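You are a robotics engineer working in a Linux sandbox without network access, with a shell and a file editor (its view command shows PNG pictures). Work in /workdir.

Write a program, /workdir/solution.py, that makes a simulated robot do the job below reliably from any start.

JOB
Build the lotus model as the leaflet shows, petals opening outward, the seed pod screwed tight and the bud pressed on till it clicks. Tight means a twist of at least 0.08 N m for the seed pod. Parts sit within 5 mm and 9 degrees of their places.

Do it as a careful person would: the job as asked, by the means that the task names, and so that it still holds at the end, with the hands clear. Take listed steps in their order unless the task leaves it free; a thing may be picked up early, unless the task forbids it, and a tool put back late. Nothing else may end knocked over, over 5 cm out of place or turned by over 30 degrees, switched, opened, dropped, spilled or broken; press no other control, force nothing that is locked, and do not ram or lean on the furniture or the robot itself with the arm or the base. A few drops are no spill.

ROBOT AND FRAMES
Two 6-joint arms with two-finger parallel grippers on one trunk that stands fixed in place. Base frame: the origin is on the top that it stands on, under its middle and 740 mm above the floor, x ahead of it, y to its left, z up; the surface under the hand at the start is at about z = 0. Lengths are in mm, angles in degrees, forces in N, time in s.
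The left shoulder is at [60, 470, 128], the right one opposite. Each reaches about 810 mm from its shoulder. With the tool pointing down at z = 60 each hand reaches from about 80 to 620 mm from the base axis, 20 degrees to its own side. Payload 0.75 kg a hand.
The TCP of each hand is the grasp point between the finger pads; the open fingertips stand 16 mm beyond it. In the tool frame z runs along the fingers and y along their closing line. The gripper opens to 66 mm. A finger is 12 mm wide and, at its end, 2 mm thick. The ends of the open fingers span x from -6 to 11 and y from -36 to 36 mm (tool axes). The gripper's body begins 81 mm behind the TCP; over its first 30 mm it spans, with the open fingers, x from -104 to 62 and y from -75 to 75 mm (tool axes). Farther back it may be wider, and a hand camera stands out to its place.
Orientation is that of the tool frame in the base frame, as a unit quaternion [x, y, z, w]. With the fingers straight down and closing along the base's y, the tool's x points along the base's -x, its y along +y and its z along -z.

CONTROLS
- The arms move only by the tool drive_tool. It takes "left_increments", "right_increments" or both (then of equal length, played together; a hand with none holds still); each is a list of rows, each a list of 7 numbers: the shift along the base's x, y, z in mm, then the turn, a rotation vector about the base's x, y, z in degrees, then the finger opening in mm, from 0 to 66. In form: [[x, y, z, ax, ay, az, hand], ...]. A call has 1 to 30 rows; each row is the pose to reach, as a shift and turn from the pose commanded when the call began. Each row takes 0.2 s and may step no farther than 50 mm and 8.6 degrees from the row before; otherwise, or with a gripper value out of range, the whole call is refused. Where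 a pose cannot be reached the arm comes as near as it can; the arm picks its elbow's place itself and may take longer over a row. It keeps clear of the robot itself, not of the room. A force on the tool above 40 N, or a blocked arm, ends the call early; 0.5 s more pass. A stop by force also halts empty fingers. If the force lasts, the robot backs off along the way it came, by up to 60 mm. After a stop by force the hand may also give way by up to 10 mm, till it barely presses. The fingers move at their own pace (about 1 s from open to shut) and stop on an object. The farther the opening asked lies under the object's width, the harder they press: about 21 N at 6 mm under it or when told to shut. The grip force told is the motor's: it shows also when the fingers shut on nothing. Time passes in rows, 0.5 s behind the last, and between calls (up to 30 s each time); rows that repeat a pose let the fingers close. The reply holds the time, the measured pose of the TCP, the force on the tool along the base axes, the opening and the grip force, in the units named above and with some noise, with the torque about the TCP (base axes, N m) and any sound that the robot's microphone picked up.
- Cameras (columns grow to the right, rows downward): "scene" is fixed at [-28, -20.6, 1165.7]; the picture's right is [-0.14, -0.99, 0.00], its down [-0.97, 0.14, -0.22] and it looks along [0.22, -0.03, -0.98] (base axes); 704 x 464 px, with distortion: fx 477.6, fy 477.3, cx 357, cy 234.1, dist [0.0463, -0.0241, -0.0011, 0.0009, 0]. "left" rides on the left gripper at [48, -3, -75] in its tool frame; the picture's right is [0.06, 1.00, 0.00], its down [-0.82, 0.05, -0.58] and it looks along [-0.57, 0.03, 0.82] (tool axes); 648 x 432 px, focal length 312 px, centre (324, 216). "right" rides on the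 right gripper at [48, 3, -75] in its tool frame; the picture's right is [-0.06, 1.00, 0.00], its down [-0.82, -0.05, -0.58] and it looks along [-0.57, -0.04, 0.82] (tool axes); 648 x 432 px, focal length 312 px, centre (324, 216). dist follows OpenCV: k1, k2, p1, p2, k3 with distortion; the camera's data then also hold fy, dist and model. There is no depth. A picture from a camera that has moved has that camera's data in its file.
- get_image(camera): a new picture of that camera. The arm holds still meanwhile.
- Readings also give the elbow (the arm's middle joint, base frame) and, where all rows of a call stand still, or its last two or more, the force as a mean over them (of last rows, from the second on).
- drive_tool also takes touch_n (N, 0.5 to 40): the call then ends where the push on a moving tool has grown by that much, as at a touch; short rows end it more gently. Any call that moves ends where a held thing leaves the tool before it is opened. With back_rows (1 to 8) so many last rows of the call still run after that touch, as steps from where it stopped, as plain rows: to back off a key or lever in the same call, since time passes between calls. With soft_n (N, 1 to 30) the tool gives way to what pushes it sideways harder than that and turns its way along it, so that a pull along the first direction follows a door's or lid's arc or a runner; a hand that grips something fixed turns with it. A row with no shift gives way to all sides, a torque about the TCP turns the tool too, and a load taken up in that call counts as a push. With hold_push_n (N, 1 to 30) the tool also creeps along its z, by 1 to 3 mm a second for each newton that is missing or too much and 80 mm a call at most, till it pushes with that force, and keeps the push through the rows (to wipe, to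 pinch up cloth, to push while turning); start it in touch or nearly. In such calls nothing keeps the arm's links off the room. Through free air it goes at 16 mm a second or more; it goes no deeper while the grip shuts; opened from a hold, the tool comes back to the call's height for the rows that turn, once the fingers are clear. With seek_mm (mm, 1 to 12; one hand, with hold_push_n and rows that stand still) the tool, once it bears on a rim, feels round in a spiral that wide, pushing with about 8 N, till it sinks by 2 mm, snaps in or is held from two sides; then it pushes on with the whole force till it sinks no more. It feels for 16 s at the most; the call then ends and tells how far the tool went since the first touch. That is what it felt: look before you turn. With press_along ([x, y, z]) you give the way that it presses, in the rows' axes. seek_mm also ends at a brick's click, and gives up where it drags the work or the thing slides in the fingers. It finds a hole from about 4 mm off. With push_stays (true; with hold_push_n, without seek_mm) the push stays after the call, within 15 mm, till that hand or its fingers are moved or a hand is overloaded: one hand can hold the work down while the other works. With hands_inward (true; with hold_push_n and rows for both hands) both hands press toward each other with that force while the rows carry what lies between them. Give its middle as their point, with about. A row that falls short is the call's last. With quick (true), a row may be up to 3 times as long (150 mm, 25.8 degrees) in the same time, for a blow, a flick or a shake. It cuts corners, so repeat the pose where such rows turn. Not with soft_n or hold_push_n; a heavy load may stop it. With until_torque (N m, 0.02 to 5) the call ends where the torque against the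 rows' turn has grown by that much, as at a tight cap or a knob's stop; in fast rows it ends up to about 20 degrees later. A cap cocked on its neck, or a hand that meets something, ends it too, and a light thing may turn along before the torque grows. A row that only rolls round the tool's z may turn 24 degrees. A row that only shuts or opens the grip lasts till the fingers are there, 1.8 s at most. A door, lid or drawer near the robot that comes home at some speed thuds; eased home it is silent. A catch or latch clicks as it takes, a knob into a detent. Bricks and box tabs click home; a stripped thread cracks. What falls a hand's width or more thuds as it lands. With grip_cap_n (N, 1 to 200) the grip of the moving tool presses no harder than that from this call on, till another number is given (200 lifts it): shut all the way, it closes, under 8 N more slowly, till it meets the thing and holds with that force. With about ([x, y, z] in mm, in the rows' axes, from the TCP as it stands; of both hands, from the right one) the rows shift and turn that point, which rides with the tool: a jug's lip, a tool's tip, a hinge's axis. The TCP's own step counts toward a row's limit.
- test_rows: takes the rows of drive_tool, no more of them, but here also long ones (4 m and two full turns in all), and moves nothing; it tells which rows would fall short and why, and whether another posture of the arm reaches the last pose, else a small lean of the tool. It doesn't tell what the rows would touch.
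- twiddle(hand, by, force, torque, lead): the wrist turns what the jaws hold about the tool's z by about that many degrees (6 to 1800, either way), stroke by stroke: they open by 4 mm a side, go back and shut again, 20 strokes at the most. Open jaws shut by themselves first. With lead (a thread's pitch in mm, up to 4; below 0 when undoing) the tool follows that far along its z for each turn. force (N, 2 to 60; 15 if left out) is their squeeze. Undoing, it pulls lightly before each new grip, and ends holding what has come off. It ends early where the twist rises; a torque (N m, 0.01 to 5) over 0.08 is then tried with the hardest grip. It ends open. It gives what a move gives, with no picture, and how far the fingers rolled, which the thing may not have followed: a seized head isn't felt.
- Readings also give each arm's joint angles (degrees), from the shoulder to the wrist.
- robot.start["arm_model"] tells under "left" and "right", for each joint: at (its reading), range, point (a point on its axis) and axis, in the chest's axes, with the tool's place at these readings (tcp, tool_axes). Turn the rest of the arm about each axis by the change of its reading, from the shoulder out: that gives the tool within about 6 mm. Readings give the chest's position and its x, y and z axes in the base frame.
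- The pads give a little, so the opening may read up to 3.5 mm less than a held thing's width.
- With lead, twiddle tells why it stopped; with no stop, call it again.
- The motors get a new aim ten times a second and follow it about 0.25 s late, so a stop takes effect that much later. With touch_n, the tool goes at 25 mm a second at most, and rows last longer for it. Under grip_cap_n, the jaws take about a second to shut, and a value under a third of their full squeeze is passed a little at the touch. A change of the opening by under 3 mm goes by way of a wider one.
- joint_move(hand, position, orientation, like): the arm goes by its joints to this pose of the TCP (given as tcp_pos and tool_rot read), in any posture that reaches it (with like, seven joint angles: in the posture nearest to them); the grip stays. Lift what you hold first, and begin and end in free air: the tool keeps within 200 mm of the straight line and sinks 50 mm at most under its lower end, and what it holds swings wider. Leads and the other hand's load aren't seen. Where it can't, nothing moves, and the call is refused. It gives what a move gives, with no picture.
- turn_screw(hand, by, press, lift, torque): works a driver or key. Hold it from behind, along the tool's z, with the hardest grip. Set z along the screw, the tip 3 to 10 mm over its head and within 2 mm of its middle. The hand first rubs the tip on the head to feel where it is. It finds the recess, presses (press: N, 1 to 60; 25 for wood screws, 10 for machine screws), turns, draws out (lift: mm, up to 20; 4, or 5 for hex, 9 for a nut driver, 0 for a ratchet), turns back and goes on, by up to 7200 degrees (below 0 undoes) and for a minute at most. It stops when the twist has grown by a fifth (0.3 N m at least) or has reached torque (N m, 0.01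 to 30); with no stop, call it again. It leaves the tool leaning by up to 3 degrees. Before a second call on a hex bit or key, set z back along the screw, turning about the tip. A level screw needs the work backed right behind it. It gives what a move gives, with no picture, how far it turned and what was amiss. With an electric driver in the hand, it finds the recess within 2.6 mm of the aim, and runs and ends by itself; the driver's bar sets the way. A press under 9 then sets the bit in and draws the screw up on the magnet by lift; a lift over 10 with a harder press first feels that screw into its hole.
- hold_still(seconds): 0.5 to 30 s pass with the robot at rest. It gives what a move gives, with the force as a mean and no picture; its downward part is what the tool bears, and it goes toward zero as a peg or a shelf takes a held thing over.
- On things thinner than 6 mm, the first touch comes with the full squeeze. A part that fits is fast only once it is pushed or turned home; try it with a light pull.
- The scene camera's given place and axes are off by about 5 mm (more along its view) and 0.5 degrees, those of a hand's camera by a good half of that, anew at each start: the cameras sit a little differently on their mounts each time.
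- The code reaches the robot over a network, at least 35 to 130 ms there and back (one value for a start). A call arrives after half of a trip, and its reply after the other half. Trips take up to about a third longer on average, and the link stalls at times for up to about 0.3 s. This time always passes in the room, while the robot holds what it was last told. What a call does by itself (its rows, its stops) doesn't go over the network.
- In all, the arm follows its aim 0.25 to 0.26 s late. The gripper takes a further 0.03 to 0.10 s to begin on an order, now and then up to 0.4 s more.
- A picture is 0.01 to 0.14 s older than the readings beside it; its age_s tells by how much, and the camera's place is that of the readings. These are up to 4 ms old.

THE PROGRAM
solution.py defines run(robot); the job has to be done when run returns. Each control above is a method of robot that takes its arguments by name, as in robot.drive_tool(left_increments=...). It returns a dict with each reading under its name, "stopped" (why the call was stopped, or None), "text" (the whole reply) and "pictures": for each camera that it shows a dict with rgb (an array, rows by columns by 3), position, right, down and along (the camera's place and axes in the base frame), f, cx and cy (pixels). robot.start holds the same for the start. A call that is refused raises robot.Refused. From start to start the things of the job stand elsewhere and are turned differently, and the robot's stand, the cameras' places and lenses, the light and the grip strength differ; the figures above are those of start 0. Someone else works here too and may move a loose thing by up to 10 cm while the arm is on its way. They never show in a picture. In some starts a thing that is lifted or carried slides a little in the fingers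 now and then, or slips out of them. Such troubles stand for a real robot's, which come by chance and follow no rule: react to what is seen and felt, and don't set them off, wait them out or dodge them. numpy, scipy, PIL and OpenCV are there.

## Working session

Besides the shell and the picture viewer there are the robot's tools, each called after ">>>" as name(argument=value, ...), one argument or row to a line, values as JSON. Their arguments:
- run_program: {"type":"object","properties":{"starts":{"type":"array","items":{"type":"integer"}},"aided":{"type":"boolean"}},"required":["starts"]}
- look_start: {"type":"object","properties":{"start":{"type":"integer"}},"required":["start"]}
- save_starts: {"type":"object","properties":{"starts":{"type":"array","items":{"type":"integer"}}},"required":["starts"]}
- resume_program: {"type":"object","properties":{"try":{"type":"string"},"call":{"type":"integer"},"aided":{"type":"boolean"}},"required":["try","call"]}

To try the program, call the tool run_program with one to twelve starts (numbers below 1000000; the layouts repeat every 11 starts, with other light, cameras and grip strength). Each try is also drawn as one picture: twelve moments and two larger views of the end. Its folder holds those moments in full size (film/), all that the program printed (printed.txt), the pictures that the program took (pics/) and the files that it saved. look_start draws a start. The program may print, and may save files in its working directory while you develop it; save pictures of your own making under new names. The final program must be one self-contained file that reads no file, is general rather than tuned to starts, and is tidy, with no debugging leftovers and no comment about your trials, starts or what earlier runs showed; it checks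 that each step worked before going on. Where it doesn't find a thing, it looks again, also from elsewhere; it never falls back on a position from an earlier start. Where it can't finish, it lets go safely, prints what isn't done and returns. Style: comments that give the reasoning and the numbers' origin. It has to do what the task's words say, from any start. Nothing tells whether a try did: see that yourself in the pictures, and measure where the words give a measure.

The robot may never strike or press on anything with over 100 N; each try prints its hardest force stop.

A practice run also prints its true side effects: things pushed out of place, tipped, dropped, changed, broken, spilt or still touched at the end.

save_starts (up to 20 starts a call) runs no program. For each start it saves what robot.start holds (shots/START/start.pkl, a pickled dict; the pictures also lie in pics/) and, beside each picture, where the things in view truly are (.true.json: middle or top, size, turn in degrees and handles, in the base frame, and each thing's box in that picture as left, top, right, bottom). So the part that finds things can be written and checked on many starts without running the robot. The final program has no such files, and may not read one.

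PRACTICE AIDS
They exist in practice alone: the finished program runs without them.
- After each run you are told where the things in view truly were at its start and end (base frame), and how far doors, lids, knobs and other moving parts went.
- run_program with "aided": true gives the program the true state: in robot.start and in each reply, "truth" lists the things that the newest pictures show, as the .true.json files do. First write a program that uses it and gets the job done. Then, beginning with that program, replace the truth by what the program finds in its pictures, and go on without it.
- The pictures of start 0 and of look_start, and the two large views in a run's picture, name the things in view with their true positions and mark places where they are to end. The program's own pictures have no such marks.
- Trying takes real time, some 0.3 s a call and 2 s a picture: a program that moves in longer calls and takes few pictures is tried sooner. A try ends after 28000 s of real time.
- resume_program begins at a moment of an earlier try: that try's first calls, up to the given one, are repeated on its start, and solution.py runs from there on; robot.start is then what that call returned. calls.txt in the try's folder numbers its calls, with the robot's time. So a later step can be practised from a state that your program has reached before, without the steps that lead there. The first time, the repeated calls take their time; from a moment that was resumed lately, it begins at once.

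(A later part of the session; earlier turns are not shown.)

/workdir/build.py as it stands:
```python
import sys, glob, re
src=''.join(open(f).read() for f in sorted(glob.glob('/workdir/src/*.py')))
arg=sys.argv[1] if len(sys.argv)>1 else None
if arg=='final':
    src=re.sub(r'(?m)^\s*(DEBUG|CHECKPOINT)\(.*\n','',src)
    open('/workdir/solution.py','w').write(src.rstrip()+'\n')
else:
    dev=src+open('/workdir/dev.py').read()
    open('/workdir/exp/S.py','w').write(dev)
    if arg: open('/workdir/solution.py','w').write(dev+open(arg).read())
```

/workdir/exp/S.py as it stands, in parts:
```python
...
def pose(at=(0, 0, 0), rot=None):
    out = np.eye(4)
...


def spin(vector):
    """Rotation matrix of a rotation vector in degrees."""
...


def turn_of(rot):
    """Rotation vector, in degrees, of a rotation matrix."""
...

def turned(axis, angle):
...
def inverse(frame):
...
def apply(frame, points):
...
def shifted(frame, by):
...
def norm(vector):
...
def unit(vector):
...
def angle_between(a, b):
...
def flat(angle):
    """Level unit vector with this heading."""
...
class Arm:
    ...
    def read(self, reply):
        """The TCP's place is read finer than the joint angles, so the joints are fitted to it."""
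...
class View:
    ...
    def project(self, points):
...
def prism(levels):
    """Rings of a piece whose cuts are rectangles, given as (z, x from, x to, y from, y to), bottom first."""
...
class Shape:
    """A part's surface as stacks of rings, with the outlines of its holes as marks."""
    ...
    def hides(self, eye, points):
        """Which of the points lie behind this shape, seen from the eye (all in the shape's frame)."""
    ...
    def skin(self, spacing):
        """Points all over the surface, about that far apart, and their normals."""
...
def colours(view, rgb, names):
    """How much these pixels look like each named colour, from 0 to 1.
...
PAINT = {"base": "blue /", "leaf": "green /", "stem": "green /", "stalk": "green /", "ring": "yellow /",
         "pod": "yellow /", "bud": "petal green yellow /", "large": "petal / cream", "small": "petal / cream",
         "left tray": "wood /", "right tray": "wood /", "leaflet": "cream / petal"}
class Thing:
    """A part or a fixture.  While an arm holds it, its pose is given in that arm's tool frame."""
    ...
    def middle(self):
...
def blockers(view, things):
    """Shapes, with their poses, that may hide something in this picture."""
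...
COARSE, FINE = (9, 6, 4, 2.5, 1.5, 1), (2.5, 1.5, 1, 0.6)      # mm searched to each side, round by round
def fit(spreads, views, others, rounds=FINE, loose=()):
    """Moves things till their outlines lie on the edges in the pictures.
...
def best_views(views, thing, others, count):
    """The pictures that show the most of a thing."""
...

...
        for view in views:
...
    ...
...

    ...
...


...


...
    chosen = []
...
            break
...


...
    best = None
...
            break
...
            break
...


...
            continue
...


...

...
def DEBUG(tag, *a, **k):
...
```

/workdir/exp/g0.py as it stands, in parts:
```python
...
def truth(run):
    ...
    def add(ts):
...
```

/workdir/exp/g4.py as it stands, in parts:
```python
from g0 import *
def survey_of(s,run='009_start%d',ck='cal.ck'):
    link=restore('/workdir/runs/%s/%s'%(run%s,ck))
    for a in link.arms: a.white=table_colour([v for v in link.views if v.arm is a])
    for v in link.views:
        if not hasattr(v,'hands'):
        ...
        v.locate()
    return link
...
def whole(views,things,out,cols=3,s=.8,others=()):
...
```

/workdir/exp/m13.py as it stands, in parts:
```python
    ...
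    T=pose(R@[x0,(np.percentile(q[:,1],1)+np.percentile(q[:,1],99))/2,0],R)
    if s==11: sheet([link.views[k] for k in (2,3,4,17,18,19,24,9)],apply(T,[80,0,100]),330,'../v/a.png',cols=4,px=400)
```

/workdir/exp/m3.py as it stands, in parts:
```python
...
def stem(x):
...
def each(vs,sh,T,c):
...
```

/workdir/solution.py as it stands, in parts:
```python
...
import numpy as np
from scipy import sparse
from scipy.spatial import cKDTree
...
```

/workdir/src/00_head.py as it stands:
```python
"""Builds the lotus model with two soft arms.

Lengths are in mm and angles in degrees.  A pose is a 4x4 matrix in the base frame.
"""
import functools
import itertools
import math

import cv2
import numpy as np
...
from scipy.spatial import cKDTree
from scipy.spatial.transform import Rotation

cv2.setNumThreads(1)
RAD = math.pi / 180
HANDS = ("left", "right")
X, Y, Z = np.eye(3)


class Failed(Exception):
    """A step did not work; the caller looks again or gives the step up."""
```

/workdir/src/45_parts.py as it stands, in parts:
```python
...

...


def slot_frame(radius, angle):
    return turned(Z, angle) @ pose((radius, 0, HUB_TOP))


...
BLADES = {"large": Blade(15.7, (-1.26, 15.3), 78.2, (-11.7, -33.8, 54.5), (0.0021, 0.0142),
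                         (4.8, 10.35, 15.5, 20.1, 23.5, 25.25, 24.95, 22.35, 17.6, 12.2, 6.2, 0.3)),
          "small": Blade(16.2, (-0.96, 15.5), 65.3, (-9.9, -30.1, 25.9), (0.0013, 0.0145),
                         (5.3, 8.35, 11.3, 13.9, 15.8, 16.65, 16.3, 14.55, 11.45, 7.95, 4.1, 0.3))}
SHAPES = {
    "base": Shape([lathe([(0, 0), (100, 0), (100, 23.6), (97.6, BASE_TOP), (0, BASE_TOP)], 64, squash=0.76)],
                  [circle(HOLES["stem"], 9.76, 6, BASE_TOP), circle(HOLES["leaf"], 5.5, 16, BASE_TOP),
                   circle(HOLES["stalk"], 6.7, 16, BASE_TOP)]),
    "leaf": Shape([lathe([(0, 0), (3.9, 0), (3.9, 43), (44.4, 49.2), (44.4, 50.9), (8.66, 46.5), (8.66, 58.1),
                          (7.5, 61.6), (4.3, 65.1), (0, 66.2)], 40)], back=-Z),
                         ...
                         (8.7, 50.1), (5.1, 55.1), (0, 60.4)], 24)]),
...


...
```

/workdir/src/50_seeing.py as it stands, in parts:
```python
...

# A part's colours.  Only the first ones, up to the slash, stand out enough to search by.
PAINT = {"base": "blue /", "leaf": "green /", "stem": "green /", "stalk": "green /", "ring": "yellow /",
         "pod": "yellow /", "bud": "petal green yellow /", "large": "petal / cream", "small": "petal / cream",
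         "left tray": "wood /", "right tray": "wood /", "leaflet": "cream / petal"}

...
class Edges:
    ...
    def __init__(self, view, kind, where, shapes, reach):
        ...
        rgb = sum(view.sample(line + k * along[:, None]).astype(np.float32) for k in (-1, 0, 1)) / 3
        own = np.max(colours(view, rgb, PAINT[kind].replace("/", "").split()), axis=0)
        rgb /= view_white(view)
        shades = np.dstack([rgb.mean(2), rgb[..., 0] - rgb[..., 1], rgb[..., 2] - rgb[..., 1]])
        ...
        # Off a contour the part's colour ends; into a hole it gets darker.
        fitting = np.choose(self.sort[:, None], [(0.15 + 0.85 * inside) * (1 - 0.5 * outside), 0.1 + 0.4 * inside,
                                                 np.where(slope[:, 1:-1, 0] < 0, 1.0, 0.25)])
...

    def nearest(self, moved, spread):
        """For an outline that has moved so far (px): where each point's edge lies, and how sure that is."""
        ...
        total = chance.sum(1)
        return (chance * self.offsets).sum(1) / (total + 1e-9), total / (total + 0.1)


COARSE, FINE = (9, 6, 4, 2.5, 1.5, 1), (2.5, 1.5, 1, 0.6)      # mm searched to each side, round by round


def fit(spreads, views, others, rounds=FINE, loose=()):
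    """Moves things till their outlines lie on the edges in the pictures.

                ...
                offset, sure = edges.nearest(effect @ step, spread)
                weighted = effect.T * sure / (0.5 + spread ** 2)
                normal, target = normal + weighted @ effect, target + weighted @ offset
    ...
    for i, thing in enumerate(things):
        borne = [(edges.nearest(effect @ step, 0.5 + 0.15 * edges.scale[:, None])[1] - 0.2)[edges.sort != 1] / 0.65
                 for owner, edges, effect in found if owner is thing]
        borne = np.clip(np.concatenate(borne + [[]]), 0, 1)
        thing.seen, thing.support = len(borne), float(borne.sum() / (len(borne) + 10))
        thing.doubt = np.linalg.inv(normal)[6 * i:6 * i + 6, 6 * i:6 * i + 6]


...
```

View /workdir/v/a.png

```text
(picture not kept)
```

```bash
cd /workdir && python3 - <<'E'
s=open('/workdir/src/45_parts.py').read()
s=s.replace('''    "large": BLADES["large"].shape(), "small": BLADES["small"].shape()}
''','''    "large": BLADES["large"].shape(), "small": BLADES["small"].shape(),
    # The trays carry two slotted rails and blocks with a hole; the leaflet leans back by 30 degrees.
    "left tray": Shape([block(0, 0, 220, 300, 0, 8), block(-85, 41.5, 24, 188, 8, 24), block(15, 41.5, 24, 188, 8, 24),
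                        block(60.5, -112, 32, 32, 8, 30)]),
    "right tray": Shape([block(0, 0, 220, 300, 0, 8), block(-70, -55, 24, 156, 8, 24), block(15, -55, 24, 156, 8, 24),
                         block(62, 98, 32, 32, 8, 30), block(88, -20, 32, 32, 8, 30)]),
    "leaflet": Shape([prism([(0, 0, 190, -210, 210), (274, 158, 161, -210, 210)])])}
''')
s=s.replace('''def slot_frame(''','''def block(x, y, deep, wide, bottom, top):
    return prism([(z, x - deep / 2, x + deep / 2, y - wide / 2, y + wide / 2) for z in (bottom, top)])


def slot_frame(''')
open('/workdir/src/45_parts.py','w').write(s)
E
cat > src/55_finding.py <<'E'


# ---------------------------------------------------------------- finding things

CELL = 4.0
VOTERS = ("petal", "green", "yellow", "blue", "wood")
# Tilts about its own y in which a part comes to rest: standing, lying or upside down.
RESTS = {"base": (0,), "leaf": (0, 48, 159), "stem": (0, 72, 146), "stalk": (0, 90), "ring": (0, 30, 60, 180),
         "pod": (0, 73, 180), "bud": (0, 65, 90), "large": (42, 25, 58, 0, -140), "small": (67, 52, 83, 112, 0, -110),
         "left tray": (0,), "right tray": (0,)}
YAWS = {"base": range(0, 360, 10), "left tray": (0,), "right tray": (0,)}


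class Votes:
    """For each cell of a box, the share of the pictures that show each colour in its direction."""

    def __init__(self, views, low, high, known):
        self.low = np.array(low, float)
        size = np.ceil((high - self.low) / CELL).astype(int) + 1
        sums = np.zeros((size[2], size[1], size[0], len(VOTERS) + 1), np.float32)
        for view in views:
            *shares, dark = colours(view, cv2.pyrDown(view.rgb), VOTERS + ("dark",))
            clear = (1 - dark) * self.uncovered(view, known)
            layers = np.dstack([share * clear for share in shares] + [clear]).astype(np.float32)
            lens = np.array([[view.f / 2, 0, view.centre[0] / 2], [0, view.f / 2, view.centre[1] / 2], [0, 0, 1]])
            lens = lens @ view.camera[:3, :3].T
            for k in range(size[2]):
                flat_map = lens @ np.c_[X * CELL, Y * CELL, self.low + Z * k * CELL - view.eye]
                ahead = np.add.outer(flat_map[2, 1] * np.arange(size[1]), flat_map[2, 0] * np.arange(size[0])) + flat_map[2, 2]
                near = ((ahead > 40) * (250 / np.maximum(ahead, 200)) ** 2).astype(np.float32)      # near pictures count more
                sums[k] += near[..., None] * cv2.warpPerspective(layers, flat_map, (size[0], size[1]),
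                                                                 flags=cv2.INTER_LINEAR | cv2.WARP_INVERSE_MAP)
        self.shares = (sums[..., :-1] / (sums[..., -1:] + 0.3)).transpose(3, 2, 1, 0)

    @staticmethod
    def uncovered(view, known):
        """Where the picture, at half its size, shows neither the fingers nor a part already found."""
        mask = np.ones(((view.rgb.shape[0] + 1) // 2, (view.rgb.shape[1] + 1) // 2), np.uint8)
        for shape, where in blockers(view, [thing for thing in known if "tray" not in thing.kind]):
            corners = apply(where, shape.corners)
            corners = corners[((corners - view.eye) @ view.camera[:3, 2]).min(1) > 5]
            for quad in np.clip(view.project(corners) / 2, -9999, 9999).round().astype(np.int32):
                cv2.fillConvexPoly(mask, quad, 0)
        return cv2.erode(mask, np.ones((3, 3), np.uint8))

    def of(self, kind):
        names = PAINT[kind].split("/")[0].split()
        return np.minimum(sum(self.shares[VOTERS.index(name)] for name in names), 1)

    def cells(self, points):
        return tuple(np.clip(np.rint((points[..., k] - self.low[k]) / CELL).astype(int), 0, self.shares.shape[k + 1] - 1)
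                     for k in range(3))

    def erase(self, thing):
        """Takes back the votes that a part accounts for: its own cells and the blur above and below them."""
        mask = np.zeros(self.shares.shape[1:], bool)
        mask[self.cells(apply(thing.pose, thing.shape.skin(3)[0]))] = True
        mask = ndimage.maximum_filter(mask, (3, 3, 11))
        for name in PAINT[thing.kind].split("/")[0].split():
            self.shares[VOTERS.index(name)][mask] = 0


@functools.lru_cache(None)
def stencils(kind):
    """For each way that a part may rest: its turn, points on it and points round it, from its middle on the ground."""
    shape, made = SHAPES[kind], []
    points, normals = shape.skin(max(3.0, shape.radius / 12))
    for tilt in RESTS[kind]:
        rot = spin(Y * tilt)
        on = (points - shape.centre) @ rot.T
        lift = -on[:, 2].min()
        ways = np.array([flat(angle) for angle in range(0, 360, 12)])
        around = on[(on @ ways.T).argmax(0)] + 9 * ways
        on = on[(normals @ rot[2] > -0.2) & (~shape.hides(rot[2] * 900, points + 2 * rot[2]) | (kind == "stalk"))]
        on = on[np.linspace(0, len(on) - 1, 60).astype(int)]
        round_about_z = tilt in (0, 180) and kind not in BLADES
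        for yaw in YAWS.get(kind, (0,) if round_about_z else range(0, 360, 15)):
            turn = spin(Z * yaw)
            made.append((pose(Z * lift - turn @ rot @ shape.centre, turn @ rot), on @ turn.T + Z * lift, around @ turn.T + Z * lift))
    return [np.array(column) for column in zip(*made)]


def guesses(votes, kind, spot):
    """The few poses near a spot in which the part best fills its colour's votes, with their scores."""
    frames, on, around = stencils(kind)
    share = votes.of(kind)
    scores, places = np.full(len(frames), -1.0), np.tile(np.r_[spot[:2], 4], (len(frames), 1))
    wide = min(SHAPES[kind].radius / 3, 24)
    for step in (wide, wide / 2.5):
        tried = places[:, None] + [(x * step, y * step, z) for x in (-1, 0, 1) for y in (-1, 0, 1) for z in (-4, 4)]
        tried[..., 2] = np.clip(tried[..., 2], 0, 26)
        values = (share[votes.cells(tried[:, :, None] + on[:, None])].mean(2)
                  - 0.7 * share[votes.cells(tried[:, :, None] + around[:, None])].mean(2))
        scores, places = values.max(1), tried[np.arange(len(frames)), values.argmax(1)]
    chosen = []
    for k in np.argsort(-scores):
        if scores[k] < max(0.25, 0.72 * scores.max()) or len(chosen) == 3:
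            break
        if all(norm(turn_of(frames[k][:3, :3] @ other[:3, :3].T)) > 40 for _, other in chosen):
            chosen.append((scores[k], shifted(frames[k], places[k])))
    return chosen


def identify(votes, kinds, spot, views, known):
    """The part that the pictures best bear out at a spot, or None."""
    options = sorted(((score, kind, where) for kind in kinds for score, where in guesses(votes, kind, spot)),
                     key=lambda option: -option[0])
    best = None
    for score, kind, where in options[:5]:
        if score < 0.65 * options[0][0]:
            break
        thing = Thing(kind, where)
        level = kind == "base" or "tray" in kind
        spread = [15, 15, 3, 1, 1, 15] if level else [10, 10, 8, 20, 20, 20]
        fit({thing: spread}, best_views(views, thing, known, 5), known, COARSE)
        if kind == "stem":                  # its slots show only once the rest is in place
            turn_stem(thing, views, known)
        DEBUG('    option', kind, score, thing.middle.round(), support=thing.support, seen=thing.seen)
        if best is None or thing.support > best.support:
            best = thing
        if best.support > 0.85 and kind != "base":
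            break
    return best if best and best.support > 0.55 else None


def turn_stem(stem, views, known):
    views, options = best_views(views, stem, known, 4), []
    for angle in (0, 20, 40):
        options.append(Thing("stem", stem.pose @ turned(Z, angle)))
        fit({options[-1]: [1, 1, 1, 10, 10, 10]}, views, known, COARSE[2:])
    best = max(options, key=lambda option: option.support)
    stem.pose, stem.support = best.pose, best.support


def search(wanted, views, known, low, high):
    """Looks within a box for the wanted kinds (a list, with repeats); returns the things found."""
    votes, wanted, found = Votes(views, low, high, known), list(wanted), []
    for colour in ("wood", "blue", "green", "yellow", "petal"):
        kinds = lambda: {kind for kind in wanted if PAINT[kind].split()[0] == colour}
        if not kinds():
            continue
        blur = min(SHAPES[kind].radius if kind != "stalk" else 10 for kind in kinds()) / 3.5 / CELL
        tall = 8 if colour != "green" else None
        strength = ndimage.gaussian_filter(votes.shares[VOTERS.index(colour)][..., :tall], (blur, blur, 1.5))
        heat = strength.max(2)
        peaks = np.argwhere((heat == ndimage.maximum_filter(heat, 2 * round(2 * blur) + 3)) & (heat > 0.25))
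        for cell in sorted(peaks, key=lambda cell: -heat[tuple(cell)])[:len(wanted) + 8]:
            spot = votes.low + np.r_[cell, strength[tuple(cell)].argmax()] * CELL
            if kinds() and votes.shares[VOTERS.index(colour)][votes.cells(spot)] > 0.1:
                DEBUG('  spot', colour, spot, heat[tuple(cell)])
                thing = identify(votes, kinds(), spot, views, known + found)
                if thing and not any(other.kind == thing.kind and norm(other.middle - thing.middle) < 15 for other in known + found):
                    found.append(thing)
                    wanted.remove(thing.kind)
                    votes.erase(thing)
    return found


def find_leaflet(points, views):
    """Most of the raised features lie on the leaflet's print, which leans back by 30 degrees."""
    points = points[points[:, 2] > 35]
    best = np.zeros(0, bool)
    for yaw in np.arange(-30, 30, 0.5):
        depth = points @ flat(yaw) - points[:, 2] * math.tan(30 * RAD)
        on = abs(depth - np.median(depth)) < 3
        if on.sum() > best.sum():
            best, turn, foot = on, yaw, np.median(depth)
    if best.sum() < 40:
        raise Failed("the leaflet was not found")
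    side = np.percentile(points[best] @ flat(turn + 90), [1, 99]).mean()
    leaflet = Thing("leaflet", turned(Z, turn) @ pose((foot, side, 0)))
    fit({leaflet: [1, 15, 1, 0.2, 0.2, 0.5]}, best_views(views, leaflet, [], 8), [], (16, 12) + COARSE[:4])
    return leaflet
E
sed -i 's/^from scipy import sparse/from scipy import ndimage, sparse/' src/00_head.py; python3 build.py; cd exp; cat > d1.py <<'E'
from g4 import *
import time,S
verbose=len(sys.argv)==2
if not verbose: S.DEBUG=lambda *a,**k:0
NAMES={'blue':'base','bud':'stalk','flower':'stem','large':'large','small':'small','yellow':'ring','round':'leaf'}
for s in map(int,sys.argv[1:]):
    link=survey_of(s); V=link.views; t0=time.process_time()
    known=[find_leaflet(link.pts,V)]; t1=time.process_time()
    known+=search(['left tray','right tray','base','leaf','stem','stalk'],V,known,(0,-680,0),(660,680,150)); t2=time.process_time()
    known+=search(['ring','pod','bud']+['large','small']*6,V,known,(0,-680,0),(660,680,80)); t3=time.process_time()
    tr=truth('009_start%d'%s); out=[]
    for th in known:
        m=[(norm(th.middle-t['centre']),t) for t in tr if NAMES[t['name'].split()[0]]==th.kind]; tilt=angle_between(th.pose[:3,2],Z)
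        if m:
            d,t=min(m,key=lambda x:x[0]); out.append('%s %.2f d%s t%+.0f'%(th.kind,th.support,(th.middle-t['centre']).round().astype(int).tolist(),tilt-t['tilt']))
        else: out.append('%s %.2f @%s t%.0f'%(th.kind,th.support,th.middle.round().astype(int).tolist(),tilt))
    print('L',s%11,len(known),'t %.1f %.1f %.1f'%(t1-t0,t2-t1,t3-t2),'; '.join(out).replace(', ',','))
    pickle.dump((link,known),open('/tmp/known%d.pkl'%s,'wb'))
    if verbose: whole([V[k] for k in (0,4,7,9,19,20,22,24,26)],known,'../v/a.png',others=known)
E
export OMP_NUM_THREADS=1 OPENBLAS_NUM_THREADS=1; python3 d1.py 11
```

```text
   spot wood [ 304. -352.    0.] 0.82
     option left tray 0.68 [ 302. -378.   14.] support=0.59 seen=1021
     option right tray 0.66 [ 302. -378.   14.] support=0.81 seen=1016
   spot wood [308. 680.  28.] 0.78
     option left tray 0.56 [284. 664.  13.] support=0.18 seen=455
   spot wood [296. 240.   0.] 0.77
     option left tray 0.6 [302. 211.  14.] support=0.48 seen=1167
   spot blue [240. -96.  28.] 0.8
     option base 0.52 [ 215. -111.   13.] support=0.77 seen=670
     option base 0.51 [ 215. -111.   13.] support=0.61 seen=674
     option base 0.49 [ 226. -111.   22.] support=0.15 seen=650
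   spot green [348.  80. 100.] 0.97
     option stem 0.81 [362.  81.  70.] support=0.89 seen=1152
   spot green [ 116. -284.   68.] 0.89
     option leaf 0.57 [ 135. -301.   27.] support=0.27 seen=218
     option stalk 0.57 [ 149. -282.   75.] support=0.25 seen=180
     option leaf 0.54 [ 121. -303.   24.] support=0.23 seen=220
     option leaf 0.54 [ 133. -314.   24.] support=0.3 seen=175
     option stalk 0.48 [ 132. -316.    4.] support=0.27 seen=217
   spot green [ 156. -292.   72.] 0.88
     option leaf 0.64 [ 129. -316.   34.] support=0.8 seen=193
     option stalk 0.58 [ 149. -282.   76.] support=0.26 seen=180
     option leaf 0.58 [ 130. -314.   66.] support=0.65 seen=302
     option leaf 0.57 [ 145. -308.   26.] support=0.29 seen=216
     option stalk 0.48 [ 129. -317.    6.] support=0.22 seen=228
   spot green [ 348. -184.   20.] 0.84
   spot green [ 392. -396.  136.] 0.69
     option stalk 0.32 [ 391. -397.   83.] support=0.85 seen=197
   spot yellow [368. -88.  28.] 0.93
     option ring 0.86 [368. -89.  17.] support=0.48 seen=266
     option ring 0.86 [369. -89.  18.] support=0.39 seen=253
     option ring 0.84 [372. -88.  20.] support=0.35 seen=254
     option pod 0.82 [372. -94.  19.] support=0.66 seen=180
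     option pod 0.79 [374. -89.  18.] support=0.67 seen=173
   spot yellow [ 304. -340.   20.] 0.71
     option ring 0.74 [ 300. -334.   19.] support=0.78 seen=233
     option ring 0.7 [ 300. -334.   19.] support=0.78 seen=231
     option ring 0.7 [ 301. -336.   17.] support=0.51 seen=217
   spot petal [324. 160.  28.] 0.94
     option small 0.86 [314. 162.  31.] support=0.35 seen=193
     option large 0.84 [315. 160.  28.] support=0.57 seen=168
     option large 0.83 [323. 158.  24.] support=0.44 seen=231
     option small 0.83 [321. 159.  16.] support=0.2 seen=177
     option bud 0.8 [329. 163.  30.] support=0.38 seen=228
   spot petal [500. 248.   4.] 0.93
     option large 0.88 [494. 256.   3.] support=0.91 seen=154
   spot petal [428. 360.   8.] 0.92
     option small 0.85 [419. 358.  10.] support=0.3 seen=142
     option small 0.85 [422. 368.   7.] support=0.49 seen=128
     option large 0.83 [419. 357.   4.] support=0.92 seen=127
   spot petal [180.  60.   8.] 0.87
     option small 0.84 [181.  49.  18.] support=0.53 seen=143
     option small 0.82 [181.  49.  18.] support=0.32 seen=142
     option small 0.78 [178.  51.  16.] support=0.41 seen=224
     option bud 0.74 [183.  52.  19.] support=0.41 seen=189
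     option bud 0.7 [182.  51.  19.] support=0.42 seen=185
   spot petal [ 460. -348.    0.] 0.84
     option small 0.7 [ 460. -346.    7.] support=0.67 seen=241
     option small 0.69 [ 460. -346.    2.] support=0.64 seen=138
     option small 0.69 [ 451. -351.    5.] support=0.78 seen=154
     option bud 0.58 [ 452. -339.   18.] support=0.34 seen=204
     option large 0.57 [ 453. -338.    2.] support=0.33 seen=151
   spot petal [ 60. 332.   0.] 0.83
     option large 0.78 [ 54. 320.   4.] support=0.81 seen=105
     option small 0.77 [ 63. 317.  12.] support=0.41 seen=90
     option small 0.75 [ 56. 322.  10.] support=0.46 seen=95
     option large 0.75 [ 63. 327.   3.] support=0.51 seen=119
     option large 0.73 [ 63. 329.  13.] support=0.53 seen=159
   spot petal [156. 156.   0.] 0.83
     option small 0.77 [150. 141.  10.] support=0.41 seen=104
     option large 0.76 [148. 140.   3.] support=0.91 seen=130
   spot petal [ 348. -572.    0.] 0.74
     option small 0.67 [ 346. -569.    1.] support=0.63 seen=88
     option small 0.64 [ 355. -576.    8.] support=0.8 seen=160
     option small 0.62 [ 355. -576.    2.] support=0.78 seen=101
     option bud 0.49 [ 347. -569.    8.] support=0.6 seen=118
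     option large 0.49 [ 357. -566.    1.] support=0.56 seen=146
   spot petal [ 284. -500.   24.] 0.74
     option small 0.64 [ 280. -502.   32.] support=0.33 seen=102
     option bud 0.64 [ 287. -502.   16.] support=0.49 seen=120
     option small 0.62 [ 281. -505.   15.] support=0.69 seen=89
     option bud 0.62 [ 283. -504.   15.] support=0.59 seen=101
     option small 0.61 [ 291. -501.   18.] support=0.86 seen=107
   spot petal [ 288. -604.    0.] 0.73
     option small 0.64 [ 289. -595.   10.] support=0.36 seen=83
     option small 0.62 [ 290. -604.    2.] support=0.65 seen=88
     option small 0.6 [ 290. -604.    7.] support=0.69 seen=132
     option large 0.51 [ 293. -593.    4.] support=0.42 seen=72
     option bud 0.5 [ 286. -597.   11.] support=0.43 seen=90
   spot petal [ 380. -456.   12.] 0.7
     option small 0.65 [ 382. -455.   10.] support=0.56 seen=95
     option small 0.62 [ 393. -455.   11.] support=0.72 seen=124
     option small 0.6 [ 394. -455.   15.] support=0.83 seen=171
     option bud 0.58 [ 385. -455.   11.] support=0.64 seen=109
     option bud 0.55 [ 389. -455.   10.] support=0.53 seen=101
   spot petal [ 356. -148.   20.] 0.59
     option bud 0.56 [ 353. -164.   17.] support=0.62 seen=215
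     option bud 0.53 [ 354. -161.   14.] support=0.85 seen=214
   spot petal [ 220. -540.    0.] 0.47
     option small 0.39 [ 216. -537.    5.] support=0.65 seen=77
     option small 0.38 [ 217. -538.    5.] support=0.5 seen=49
     option small 0.37 [ 223. -538.    6.] support=0.38 seen=70
     option large 0.33 [ 213. -520.   10.] support=0.43 seen=54
     option large 0.3 [ 219. -541.   -2.] support=0.3 seen=61
   spot petal [ 644. -168.    0.] 0.44
     option large 0.28 [ 629. -174.   12.] support=0.0 seen=0
     option large 0.27 [ 623. -174.   16.] support=0.0 seen=0
   spot petal [ 616. -172.   28.] 0.43
     option large 0.4 [ 601. -172.   30.] support=0.0 seen=0
     option large 0.33 [ 601. -172.   30.] support=0.0 seen=0
     option large 0.32 [ 622. -172.   16.] support=0.0 seen=0
   spot petal [660. 680.  28.] 0.37
   spot petal [640. 620.  28.] 0.36
   spot petal [596. 640.  28.] 0.33
L 0 20 t 0.2 8.6 10.5 leaflet 0.59 @[546,-110,129] t1; right tray 0.81 @[302,-378,14] t0; base 0.77 d[-1,-2,0] t+0; stem 0.89 d[-1,-2,0] t+0; leaf 0.80 @[129,-316,34] t1; stalk 0.85 d[0,-2,-1] t+0; pod 0.67 @[374,-89,18] t38; ring 0.78 d[0,-2,-1] t+0; large 0.57 d[0,-3,3] t+15; large 0.91 d[-2,-2,0] t-0; large 0.92 d[-1,-2,1] t-0; small 0.78 d[1,-1,2] t+6; large 0.81 d[-2,-2,1] t+0; large 0.91 d[-2,-3,0] t+1; small 0.80 d[-1,-2,5] t+51; small 0.86 d[0,-3,-1] t-1; small 0.69 d[9,-11,4] t+46; small 0.83 d[0,-3,5] t+52; bud 0.85 @[354,-161,14] t101; small 0.65 d[-10,-2,0] t+1
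```

```bash
cd /workdir && python3 - <<'E'
s=open('/workdir/src/50_seeing.py').read()
s=s.replace('''        own = np.max(colours(view, rgb, PAINT[kind].replace("/", "").split()), axis=0)
''','''        own = np.minimum(np.sum(colours(view, rgb, PAINT[kind]), axis=0), 1)
        if kind in BLADES:                  # a petal fades to cream toward its tab
            pale = apply(inverse(where), self.points)[:, 2] < 26
            own[pale] = np.maximum(own[pale], colours(view, rgb[pale], ["cream"])[0])
''')
s=s.replace('''# A part's colours.  Only the first ones, up to the slash, stand out enough to search by.
PAINT = {"base": "blue /", "leaf": "green /", "stem": "green /", "stalk": "green /", "ring": "yellow /",
         "pod": "yellow /", "bud": "petal green yellow /", "large": "petal / cream", "small": "petal / cream",
         "left tray": "wood /", "right tray": "wood /", "leaflet": "cream / petal"}''',
'''PAINT = {"base": ["blue"], "leaf": ["green"], "stem": ["green"], "stalk": ["green"], "ring": ["yellow"],
         "pod": ["yellow"], "bud": ["petal", "green", "yellow"], "large": ["petal"], "small": ["petal"],
         "left tray": ["wood"], "right tray": ["wood"], "leaflet": ["cream", "petal"]}''')
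s=s.replace('''(0.15 + 0.85 * inside) * (1 - 0.5 * outside)''','''(0.1 + 0.9 * inside) * (1 - (0.8 if reach > 2 else 0.5) * outside)''')
s=s.replace('''        return (chance * self.offsets).sum(1) / (total + 1e-9), total / (total + 0.1)
''','''        return (chance * self.offsets).sum(1) / (total + 1e-9), total / (total + 0.1)

    def borne_out(self, moved):
        """For each point of the contour and the holes, how well an edge meets it, from 0 to 1."""
        spread = np.maximum(0.45 + 0.1 * self.scale[:, None], 0.22 * self.reach)
        met = np.minimum(self.weights / 0.35, 1) * np.exp(-0.5 * ((self.offsets - moved[:, None]) / spread) ** 2)
        return met.max(1)[self.sort != 1]
''')
s=s.replace('''                weighted = effect.T * sure / (0.5 + spread ** 2)''','''                weighted = effect.T * sure / (0.5 + spread ** 2) / max(1, reach)       # far edges err together''')
s=s.replace('''        borne = [(edges.nearest(effect @ step, 0.5 + 0.15 * edges.scale[:, None])[1] - 0.2)[edges.sort != 1] / 0.65
                 for owner, edges, effect in found if owner is thing]
        borne = np.clip(np.concatenate(borne + [[]]), 0, 1)
        thing.seen, thing.support = len(borne), float(borne.sum() / (len(borne) + 10))''','''        borne = np.concatenate([edges.borne_out(effect @ step) for owner, edges, effect in found if owner is thing] + [[]])
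        thing.seen, thing.support = len(borne), float(borne.sum() / max(len(borne), 40))''')
open('/workdir/src/50_seeing.py','w').write(s)
s=open('/workdir/src/55_finding.py').read()
s=s.replace('''        names = PAINT[kind].split("/")[0].split()
        return np.minimum(sum(self.shares[VOTERS.index(name)] for name in names), 1)''','''        return np.minimum(sum(self.shares[VOTERS.index(name)] for name in PAINT[kind]), 1)''')
s=s.replace('PAINT[thing.kind].split("/")[0].split()','PAINT[thing.kind]').replace('PAINT[kind].split()[0]','PAINT[kind][0]')
a=s.index('def guesses('); b=s.index('def search(')
s=s[:a]+'''def guesses(votes, share, kind, spot):
    """The few poses near a spot in which the part best fills its colour's votes, with their scores."""
    frames, on, around = stencils(kind)
    places = np.tile(np.r_[spot[:2], 4], (len(frames), 1))
    wide = min(SHAPES[kind].radius / 2.5, 28)
    for step in (wide, wide / 2.2, wide / 5):
        tried = places[:, None] + [(x * step, y * step, z) for x in (-1, 0, 1) for y in (-1, 0, 1) for z in (-4, 4)]
        tried[..., 2] = np.clip(tried[..., 2], 0, 26)
        values = (share[votes.cells(tried[:, :, None] + on[:, None])].mean(2)
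                  - 0.7 * share[votes.cells(tried[:, :, None] + around[:, None])].mean(2))
        places, scores = tried[np.arange(len(frames)), values.argmax(1)], values.max(1)
        better = np.argsort(-scores)[:max(12, len(scores) // 2)]
        frames, on, around, places, scores = (each[better] for each in (frames, on, around, places, scores))
    chosen = []
    for frame, place, score in zip(frames, places, scores):
        if score < max(0.22, 0.6 * scores[0]) or len(chosen) == 6:
            break
        if all(norm(turn_of(frame[:3, :3] @ other[:3, :3].T)) > 35 for _, other in chosen):
            chosen.append((score, shifted(frame, place)))
    return chosen


def credit(thing):
    """How far to believe a fitted pose: its support, less for sinking into the table or for a rare way to lie."""
    sunk = max(0, -2.5 - apply(thing.pose, thing.shape.corners)[..., 2].min())
    overturned = thing.kind in BLADES and thing.pose[2, 0] > 0.3
    return thing.support - 0.03 * sunk - 0.08 * overturned


def contest(options, views, known):
    """Fits rival poses round by round, each time dropping the worse ones; returns the winner."""
    for rounds, count, kept in ((COARSE[:2], 3, 7), (COARSE[2:4], 4, 3), (FINE, 7, 1)):
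        shown = best_views(views, options[0], known, count)
        for thing in options:
            level = thing.kind == "base" or "tray" in thing.kind
            fit({thing: [15, 15, 3, 1, 1, 15] if level else [10, 10, 6, 12, 12, 20]}, shown, known, rounds)
        options = sorted(options, key=lambda thing: -credit(thing))[:kept]
        DEBUG('    options', *['%s %.2f' % (thing.kind, credit(thing)) for thing in options])
        options = [thing for thing in options if credit(thing) >= credit(options[0]) - 0.2]
    return options[0]


def identify(votes, kinds, spot, views, known):
    """The part that the pictures best bear out at a spot, or None."""
    options = sorted(((score, kind, where) for kind in kinds for score, where in guesses(votes, votes.of(kind), kind, spot)),
                     key=lambda option: -option[0])
    if not options:
        return None
    best = contest([Thing(kind, where) for score, kind, where in options if score > 0.6 * options[0][0]], views, known)
    # What only details tell apart: the base's two ends, the stem's slots, a petal's place along its length.
    rivals = {"base": [turned(Z, 180)], "stem": [turned(Z, 20), turned(Z, 40)]}.get(best.kind, [])
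    if best.kind in BLADES and best.support < 0.8:
        rivals = [pose(unit(BLADES[best.kind].spine[-1]) * by) for by in (-9, 9)]
    if rivals:
        best = contest([best] + [Thing(best.kind, best.pose @ change) for change in rivals], views, known)
    return best if credit(best) > 0.45 else None


'''+s[b:]
open('/workdir/src/55_finding.py','w').write(s)
E
python3 build.py; cd exp; export OMP_NUM_THREADS=1 OPENBLAS_NUM_THREADS=1; (python3 d1.py 11 12 13 14 15 16 > /tmp/o1 &  python3 d1.py 17 18 19 20 21 > /tmp/o2; wait); cat /tmp/o1 /tmp/o2
```

```text
L 0 21 t 0.2 8.8 14.1 leaflet 0.50 @[537,-109,142] t0; right tray 0.67 @[302,-378,14] t0; left tray 0.64 @[302,193,14] t0; base 0.61 d[-1,-2,0] t+0; stem 0.78 d[-1,-2,0] t+0; leaf 0.73 @[129,-316,34] t1; stalk 0.78 d[0,-2,-1] t+0; pod 0.47 @[375,-87,19] t49; ring 0.63 d[0,-2,-1] t+0; large 0.86 d[-1,-2,0] t+1; large 0.82 d[-2,-2,0] t-0; large 0.91 d[-1,-2,1] t+0; large 0.73 d[-1,-2,0] t+0; small 0.87 d[0,-2,0] t-0; large 0.70 d[-2,-2,1] t-0; large 0.88 d[-2,-3,0] t+1; small 0.75 d[-1,-2,-1] t+0; small 0.81 d[0,-3,-1] t-1; small 0.84 d[0,-3,0] t+0; bud 0.71 @[354,-161,14] t101; small 0.59 d[-16,-1,1] t+4
L 1 22 t 0.2 8.2 10.3 leaflet 0.49 @[622,90,141] t0; right tray 0.67 @[362,-225,13] t0; left tray 0.69 @[360,346,13] t0; base 0.64 d[8,0,-1] t+0; stem 0.80 d[8,1,-1] t+0; leaf 0.73 d[9,1,-1] t+1; stalk 0.80 d[9,1,-2] t+0; pod 0.80 @[365,181,13] t75; ring 0.68 d[8,0,-1] t+2; large 0.82 d[7,1,-2] t-0; large 0.78 d[8,-1,-1] t-0; large 0.83 d[8,1,-1] t+0; small 0.88 d[9,0,-1] t-0; large 0.73 d[7,0,-1] t+0; small 0.83 d[9,0,-1] t-0; small 0.83 d[9,0,-1] t+1; large 0.83 d[7,1,-1] t+2; small 0.82 d[9,1,-1] t+1; large 0.75 d[7,0,-1] t-1; bud 0.64 @[475,55,29] t0; small 0.87 d[9,1,-2] t-0; small 0.88 d[10,0,-1] t-0
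L 2 22 t 0.1 8.1 10.8 leaflet 0.33 @[612,-36,131] t0; left tray 0.68 @[355,248,15] t0; right tray 0.64 @[358,-322,15] t0; base 0.55 d[3,3,1] t+0; leaf 0.74 @[441,-251,43] t1; stem 0.79 d[3,2,1] t+0; stalk 0.80 d[5,3,1] t+0; pod 0.52 @[325,457,22] t46; ring 0.47 d[4,2,0] t+0; large 0.81 d[2,2,1] t+1; large 0.82 d[3,4,2] t-0; large 0.79 d[1,3,1] t-0; large 0.74 d[2,1,1] t+1; large 0.73 d[2,2,1] t+0; small 0.83 d[4,2,1] t-0; large 0.80 d[3,1,1] t-0; small 0.82 d[5,3,2] t-0; small 0.69 d[5,3,7] t+51; small 0.72 d[6,3,7] t+50; small 0.84 d[6,2,1] t+0; small 0.79 d[5,3,1] t-0; bud 0.56 @[257,-247,38] t0
L 3 20 t 0.2 6.6 14.5 leaflet 0.38 @[620,54,138] t0; right tray 0.65 @[353,-228,12] t0; left tray 0.65 @[359,341,12] t0; base 0.72 d[3,-3,-2] t+1; leaf 0.75 @[459,-142,39] t0; stem 0.87 d[3,-5,-3] t+0; stalk 0.90 d[0,-4,-3] t+0; pod 0.88 @[483,278,12] t77; ring 0.77 d[1,-5,-2] t+0; large 0.84 d[4,-4,-2] t-0; large 0.79 d[5,-4,-2] t-0; large 0.72 d[5,-2,-2] t-0; large 0.58 d[6,-2,-2] t-1; large 0.74 d[8,-4,-2] t+0; large 0.72 d[7,-5,-2] t+1; small 0.85 d[-3,-5,-3] t+0; small 0.82 d[-1,-2,-1] t-0; small 0.83 d[2,-4,-2] t+0; small 0.81 d[1,-3,-1] t-0; bud 0.64 @[139,-113,29] t1
L 4 21 t 0.2 7.7 10.7 leaflet 0.48 @[607,50,141] t0; right tray 0.69 @[350,-229,13] t0; base 0.65 d[-2,-4,-1] t+0; stem 0.78 d[-1,-3,0] t+0; leaf 0.74 d[-3,-4,-1] t+0; stalk 0.84 d[-3,-4,-2] t+0; pod 0.53 @[197,17,19] t46; ring 0.64 d[-3,-3,-1] t+0; large 0.86 d[-1,-3,0] t+1; large 0.86 d[-1,-3,-1] t+0; large 0.87 d[0,-2,0] t+1; small 0.84 d[-3,-3,-1] t-0; small 0.83 d[-3,-2,-2] t-0; large 0.82 d[-2,-3,0] t+0; large 0.82 d[-1,-3,0] t+0; small 0.85 d[-4,-2,-1] t-1; large 0.76 d[-1,-2,0] t+0; small 0.88 d[-2,-4,-2] t+0; small 0.84 d[-4,-3,-2] t+0; small 0.84 d[-5,-3,-2] t-0; bud 0.71 @[363,-28,15] t89
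L 5 22 t 0.2 8.1 10.7 leaflet 0.42 @[616,57,140] t0; right tray 0.64 @[357,-222,15] t0; left tray 0.72 @[353,349,14] t0; base 0.72 d[1,3,0] t+0; leaf 0.77 d[3,4,1] t+1; stem 0.86 d[2,4,0] t+0; stalk 0.90 d[4,4,0] t+0; pod 0.57 @[340,449,27] t45; ring 0.63 d[4,4,1] t+1; large 0.87 d[0,4,0] t-0; large 0.92 d[1,4,0] t+0; large 0.72 d[0,3,-1] t+1; large 0.80 d[1,4,0] t+0; large 0.71 d[-1,3,0] t+1; small 0.88 d[3,2,1] t+0; small 0.81 d[4,2,1] t+0; small 0.85 d[2,3,0] t+1; small 0.86 d[4,3,2] t+1; large 0.52 d[-2,2,0] t+1; small 0.92 d[4,4,1] t-0; small 0.86 d[4,3,1] t-0; bud 0.71 @[451,-177,39] t1
L 6 22 t 0.2 9.2 12.4 leaflet 0.51 @[624,-32,140] t0; left tray 0.69 @[357,247,13] t0; right tray 0.62 @[361,-323,13] t0; base 0.56 d[7,1,-1] t+1; leaf 0.73 d[8,1,0] t+0; stem 0.73 d[3,3,-1] t+0; stalk 0.76 d[9,2,-3] t+0; pod 0.51 @[172,192,16] t32; ring 0.52 d[9,3,-2] t+1; large 0.86 d[5,2,-1] t+1; large 0.81 d[5,0,0] t+0; large 0.79 d[4,2,-1] t+0; small 0.76 d[7,2,-2] t+0; large 0.67 d[2,1,0] t-0; small 0.84 d[7,1,0] t-0; large 0.80 d[4,0,1] t-0; small 0.81 d[8,2,-1] t-0; small 0.83 d[9,0,0] t-0; small 0.82 d[9,2,-2] t+1; large 0.48 d[0,3,4] t+9; small 0.70 d[9,2,4] t+52; bud 0.54 @[337,-405,22] t100
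L 7 22 t 0.2 7.7 11.8 leaflet 0.20 @[615,68,132] t1; right tray 0.73 @[360,-223,13] t0; left tray 0.73 @[357,347,15] t0; base 0.67 d[6,3,0] t+0; stem 0.82 d[4,2,1] t+0; leaf 0.76 @[466,-352,41] t1; stalk 0.91 d[7,2,-1] t+0; pod 0.55 @[215,215,19] t38; ring 0.74 d[8,1,-1] t+0; large 0.84 d[5,1,1] t-0; large 0.80 d[4,4,2] t-0; large 0.80 d[4,2,1] t+0; small 0.86 d[6,1,0] t+0; small 0.88 d[7,1,-1] t+0; large 0.71 d[3,0,0] t+1; small 0.87 d[7,2,0] t+0; large 0.73 d[2,2,2] t+1; small 0.85 d[7,3,0] t+0; small 0.83 d[7,2,0] t+1; small 0.72 d[8,2,4] t+51; large 0.67 d[3,3,3] t+1; bud 0.70 @[229,-108,29] t1
L 8 22 t 0.2 7.2 12.6 leaflet 0.48 @[615,39,141] t0; right tray 0.72 @[351,-223,13] t0; left tray 0.70 @[348,347,14] t0; base 0.70 d[-4,2,-1] t+0; leaf 0.76 d[-3,1,0] t+0; stem 0.80 d[-6,2,-1] t+0; stalk 0.90 d[-2,2,-1] t+0; pod 0.55 @[426,352,25] t39; ring 0.68 d[-2,2,-1] t+1; large 0.82 d[-4,2,0] t-0; large 0.79 d[-5,1,-1] t+0; large 0.72 d[-4,0,0] t+1; large 0.78 d[-6,1,0] t-0; large 0.74 d[-6,1,0] t+0; small 0.86 d[-3,0,0] t+0; small 0.86 d[-1,0,0] t+0; small 0.88 d[-3,2,-1] t-0; small 0.73 d[-1,0,5] t+51; small 0.90 d[-2,2,-1] t+0; small 0.82 d[-2,2,0] t-1; bud 0.74 @[186,-219,30] t0; large 0.77 d[-5,1,0] t+1
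L 9 21 t 0.2 7.2 14.9 leaflet 0.43 @[599,-1,140] t0; left tray 0.78 @[351,246,13] t0; base 0.66 d[0,1,-1] t+0; leaf 0.72 d[0,1,-1] t+0; stem 0.86 d[-2,1,-1] t+0; stalk 0.63 d[0,1,-2] t+0; pod 0.54 @[98,359,17] t54; ring 0.56 d[0,1,-1] t+2; large 0.84 d[-1,0,-1] t+1; large 0.77 d[-2,1,-1] t+1; large 0.80 d[-1,1,-1] t+0; large 0.87 d[-2,0,-1] t+1; large 0.71 d[-2,0,-1] t-0; large 0.81 d[-2,2,-1] t-0; small 0.86 d[-1,1,-1] t+0; small 0.77 d[0,2,-1] t-0; small 0.81 d[0,1,-1] t-1; small 0.83 d[0,0,0] t+0; small 0.67 d[0,0,4] t+51; small 0.76 d[1,0,-1] t+1; bud 0.67 @[183,-99,29] t0
L 10 22 t 0.2 8.0 13.6 leaflet 0.35 @[616,16,141] t0; left tray 0.65 @[350,297,14] t0; right tray 0.64 @[352,-274,13] t0; base 0.73 d[-2,2,-1] t+0; stem 0.84 d[-3,2,0] t+0; leaf 0.77 @[409,-175,45] t0; stalk 0.88 d[-1,2,-1] t+0; pod 0.51 @[179,215,20] t42; ring 0.69 d[-2,1,-1] t+1; large 0.80 d[-3,1,0] t-1; large 0.85 d[-3,1,0] t+0; large 0.80 d[-3,2,0] t-0; large 0.80 d[-4,1,0] t-1; large 0.80 d[-3,3,0] t-0; small 0.75 d[-2,3,0] t-0; small 0.86 d[-2,1,-1] t+0; large 0.63 d[-4,2,1] t-0; small 0.87 d[-2,2,-1] t+0; small 0.87 d[-2,2,0] t-0; small 0.74 d[-2,2,-6] t-51; small 0.88 d[-1,1,-1] t+1; bud 0.64 @[189,-41,30] t1
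```

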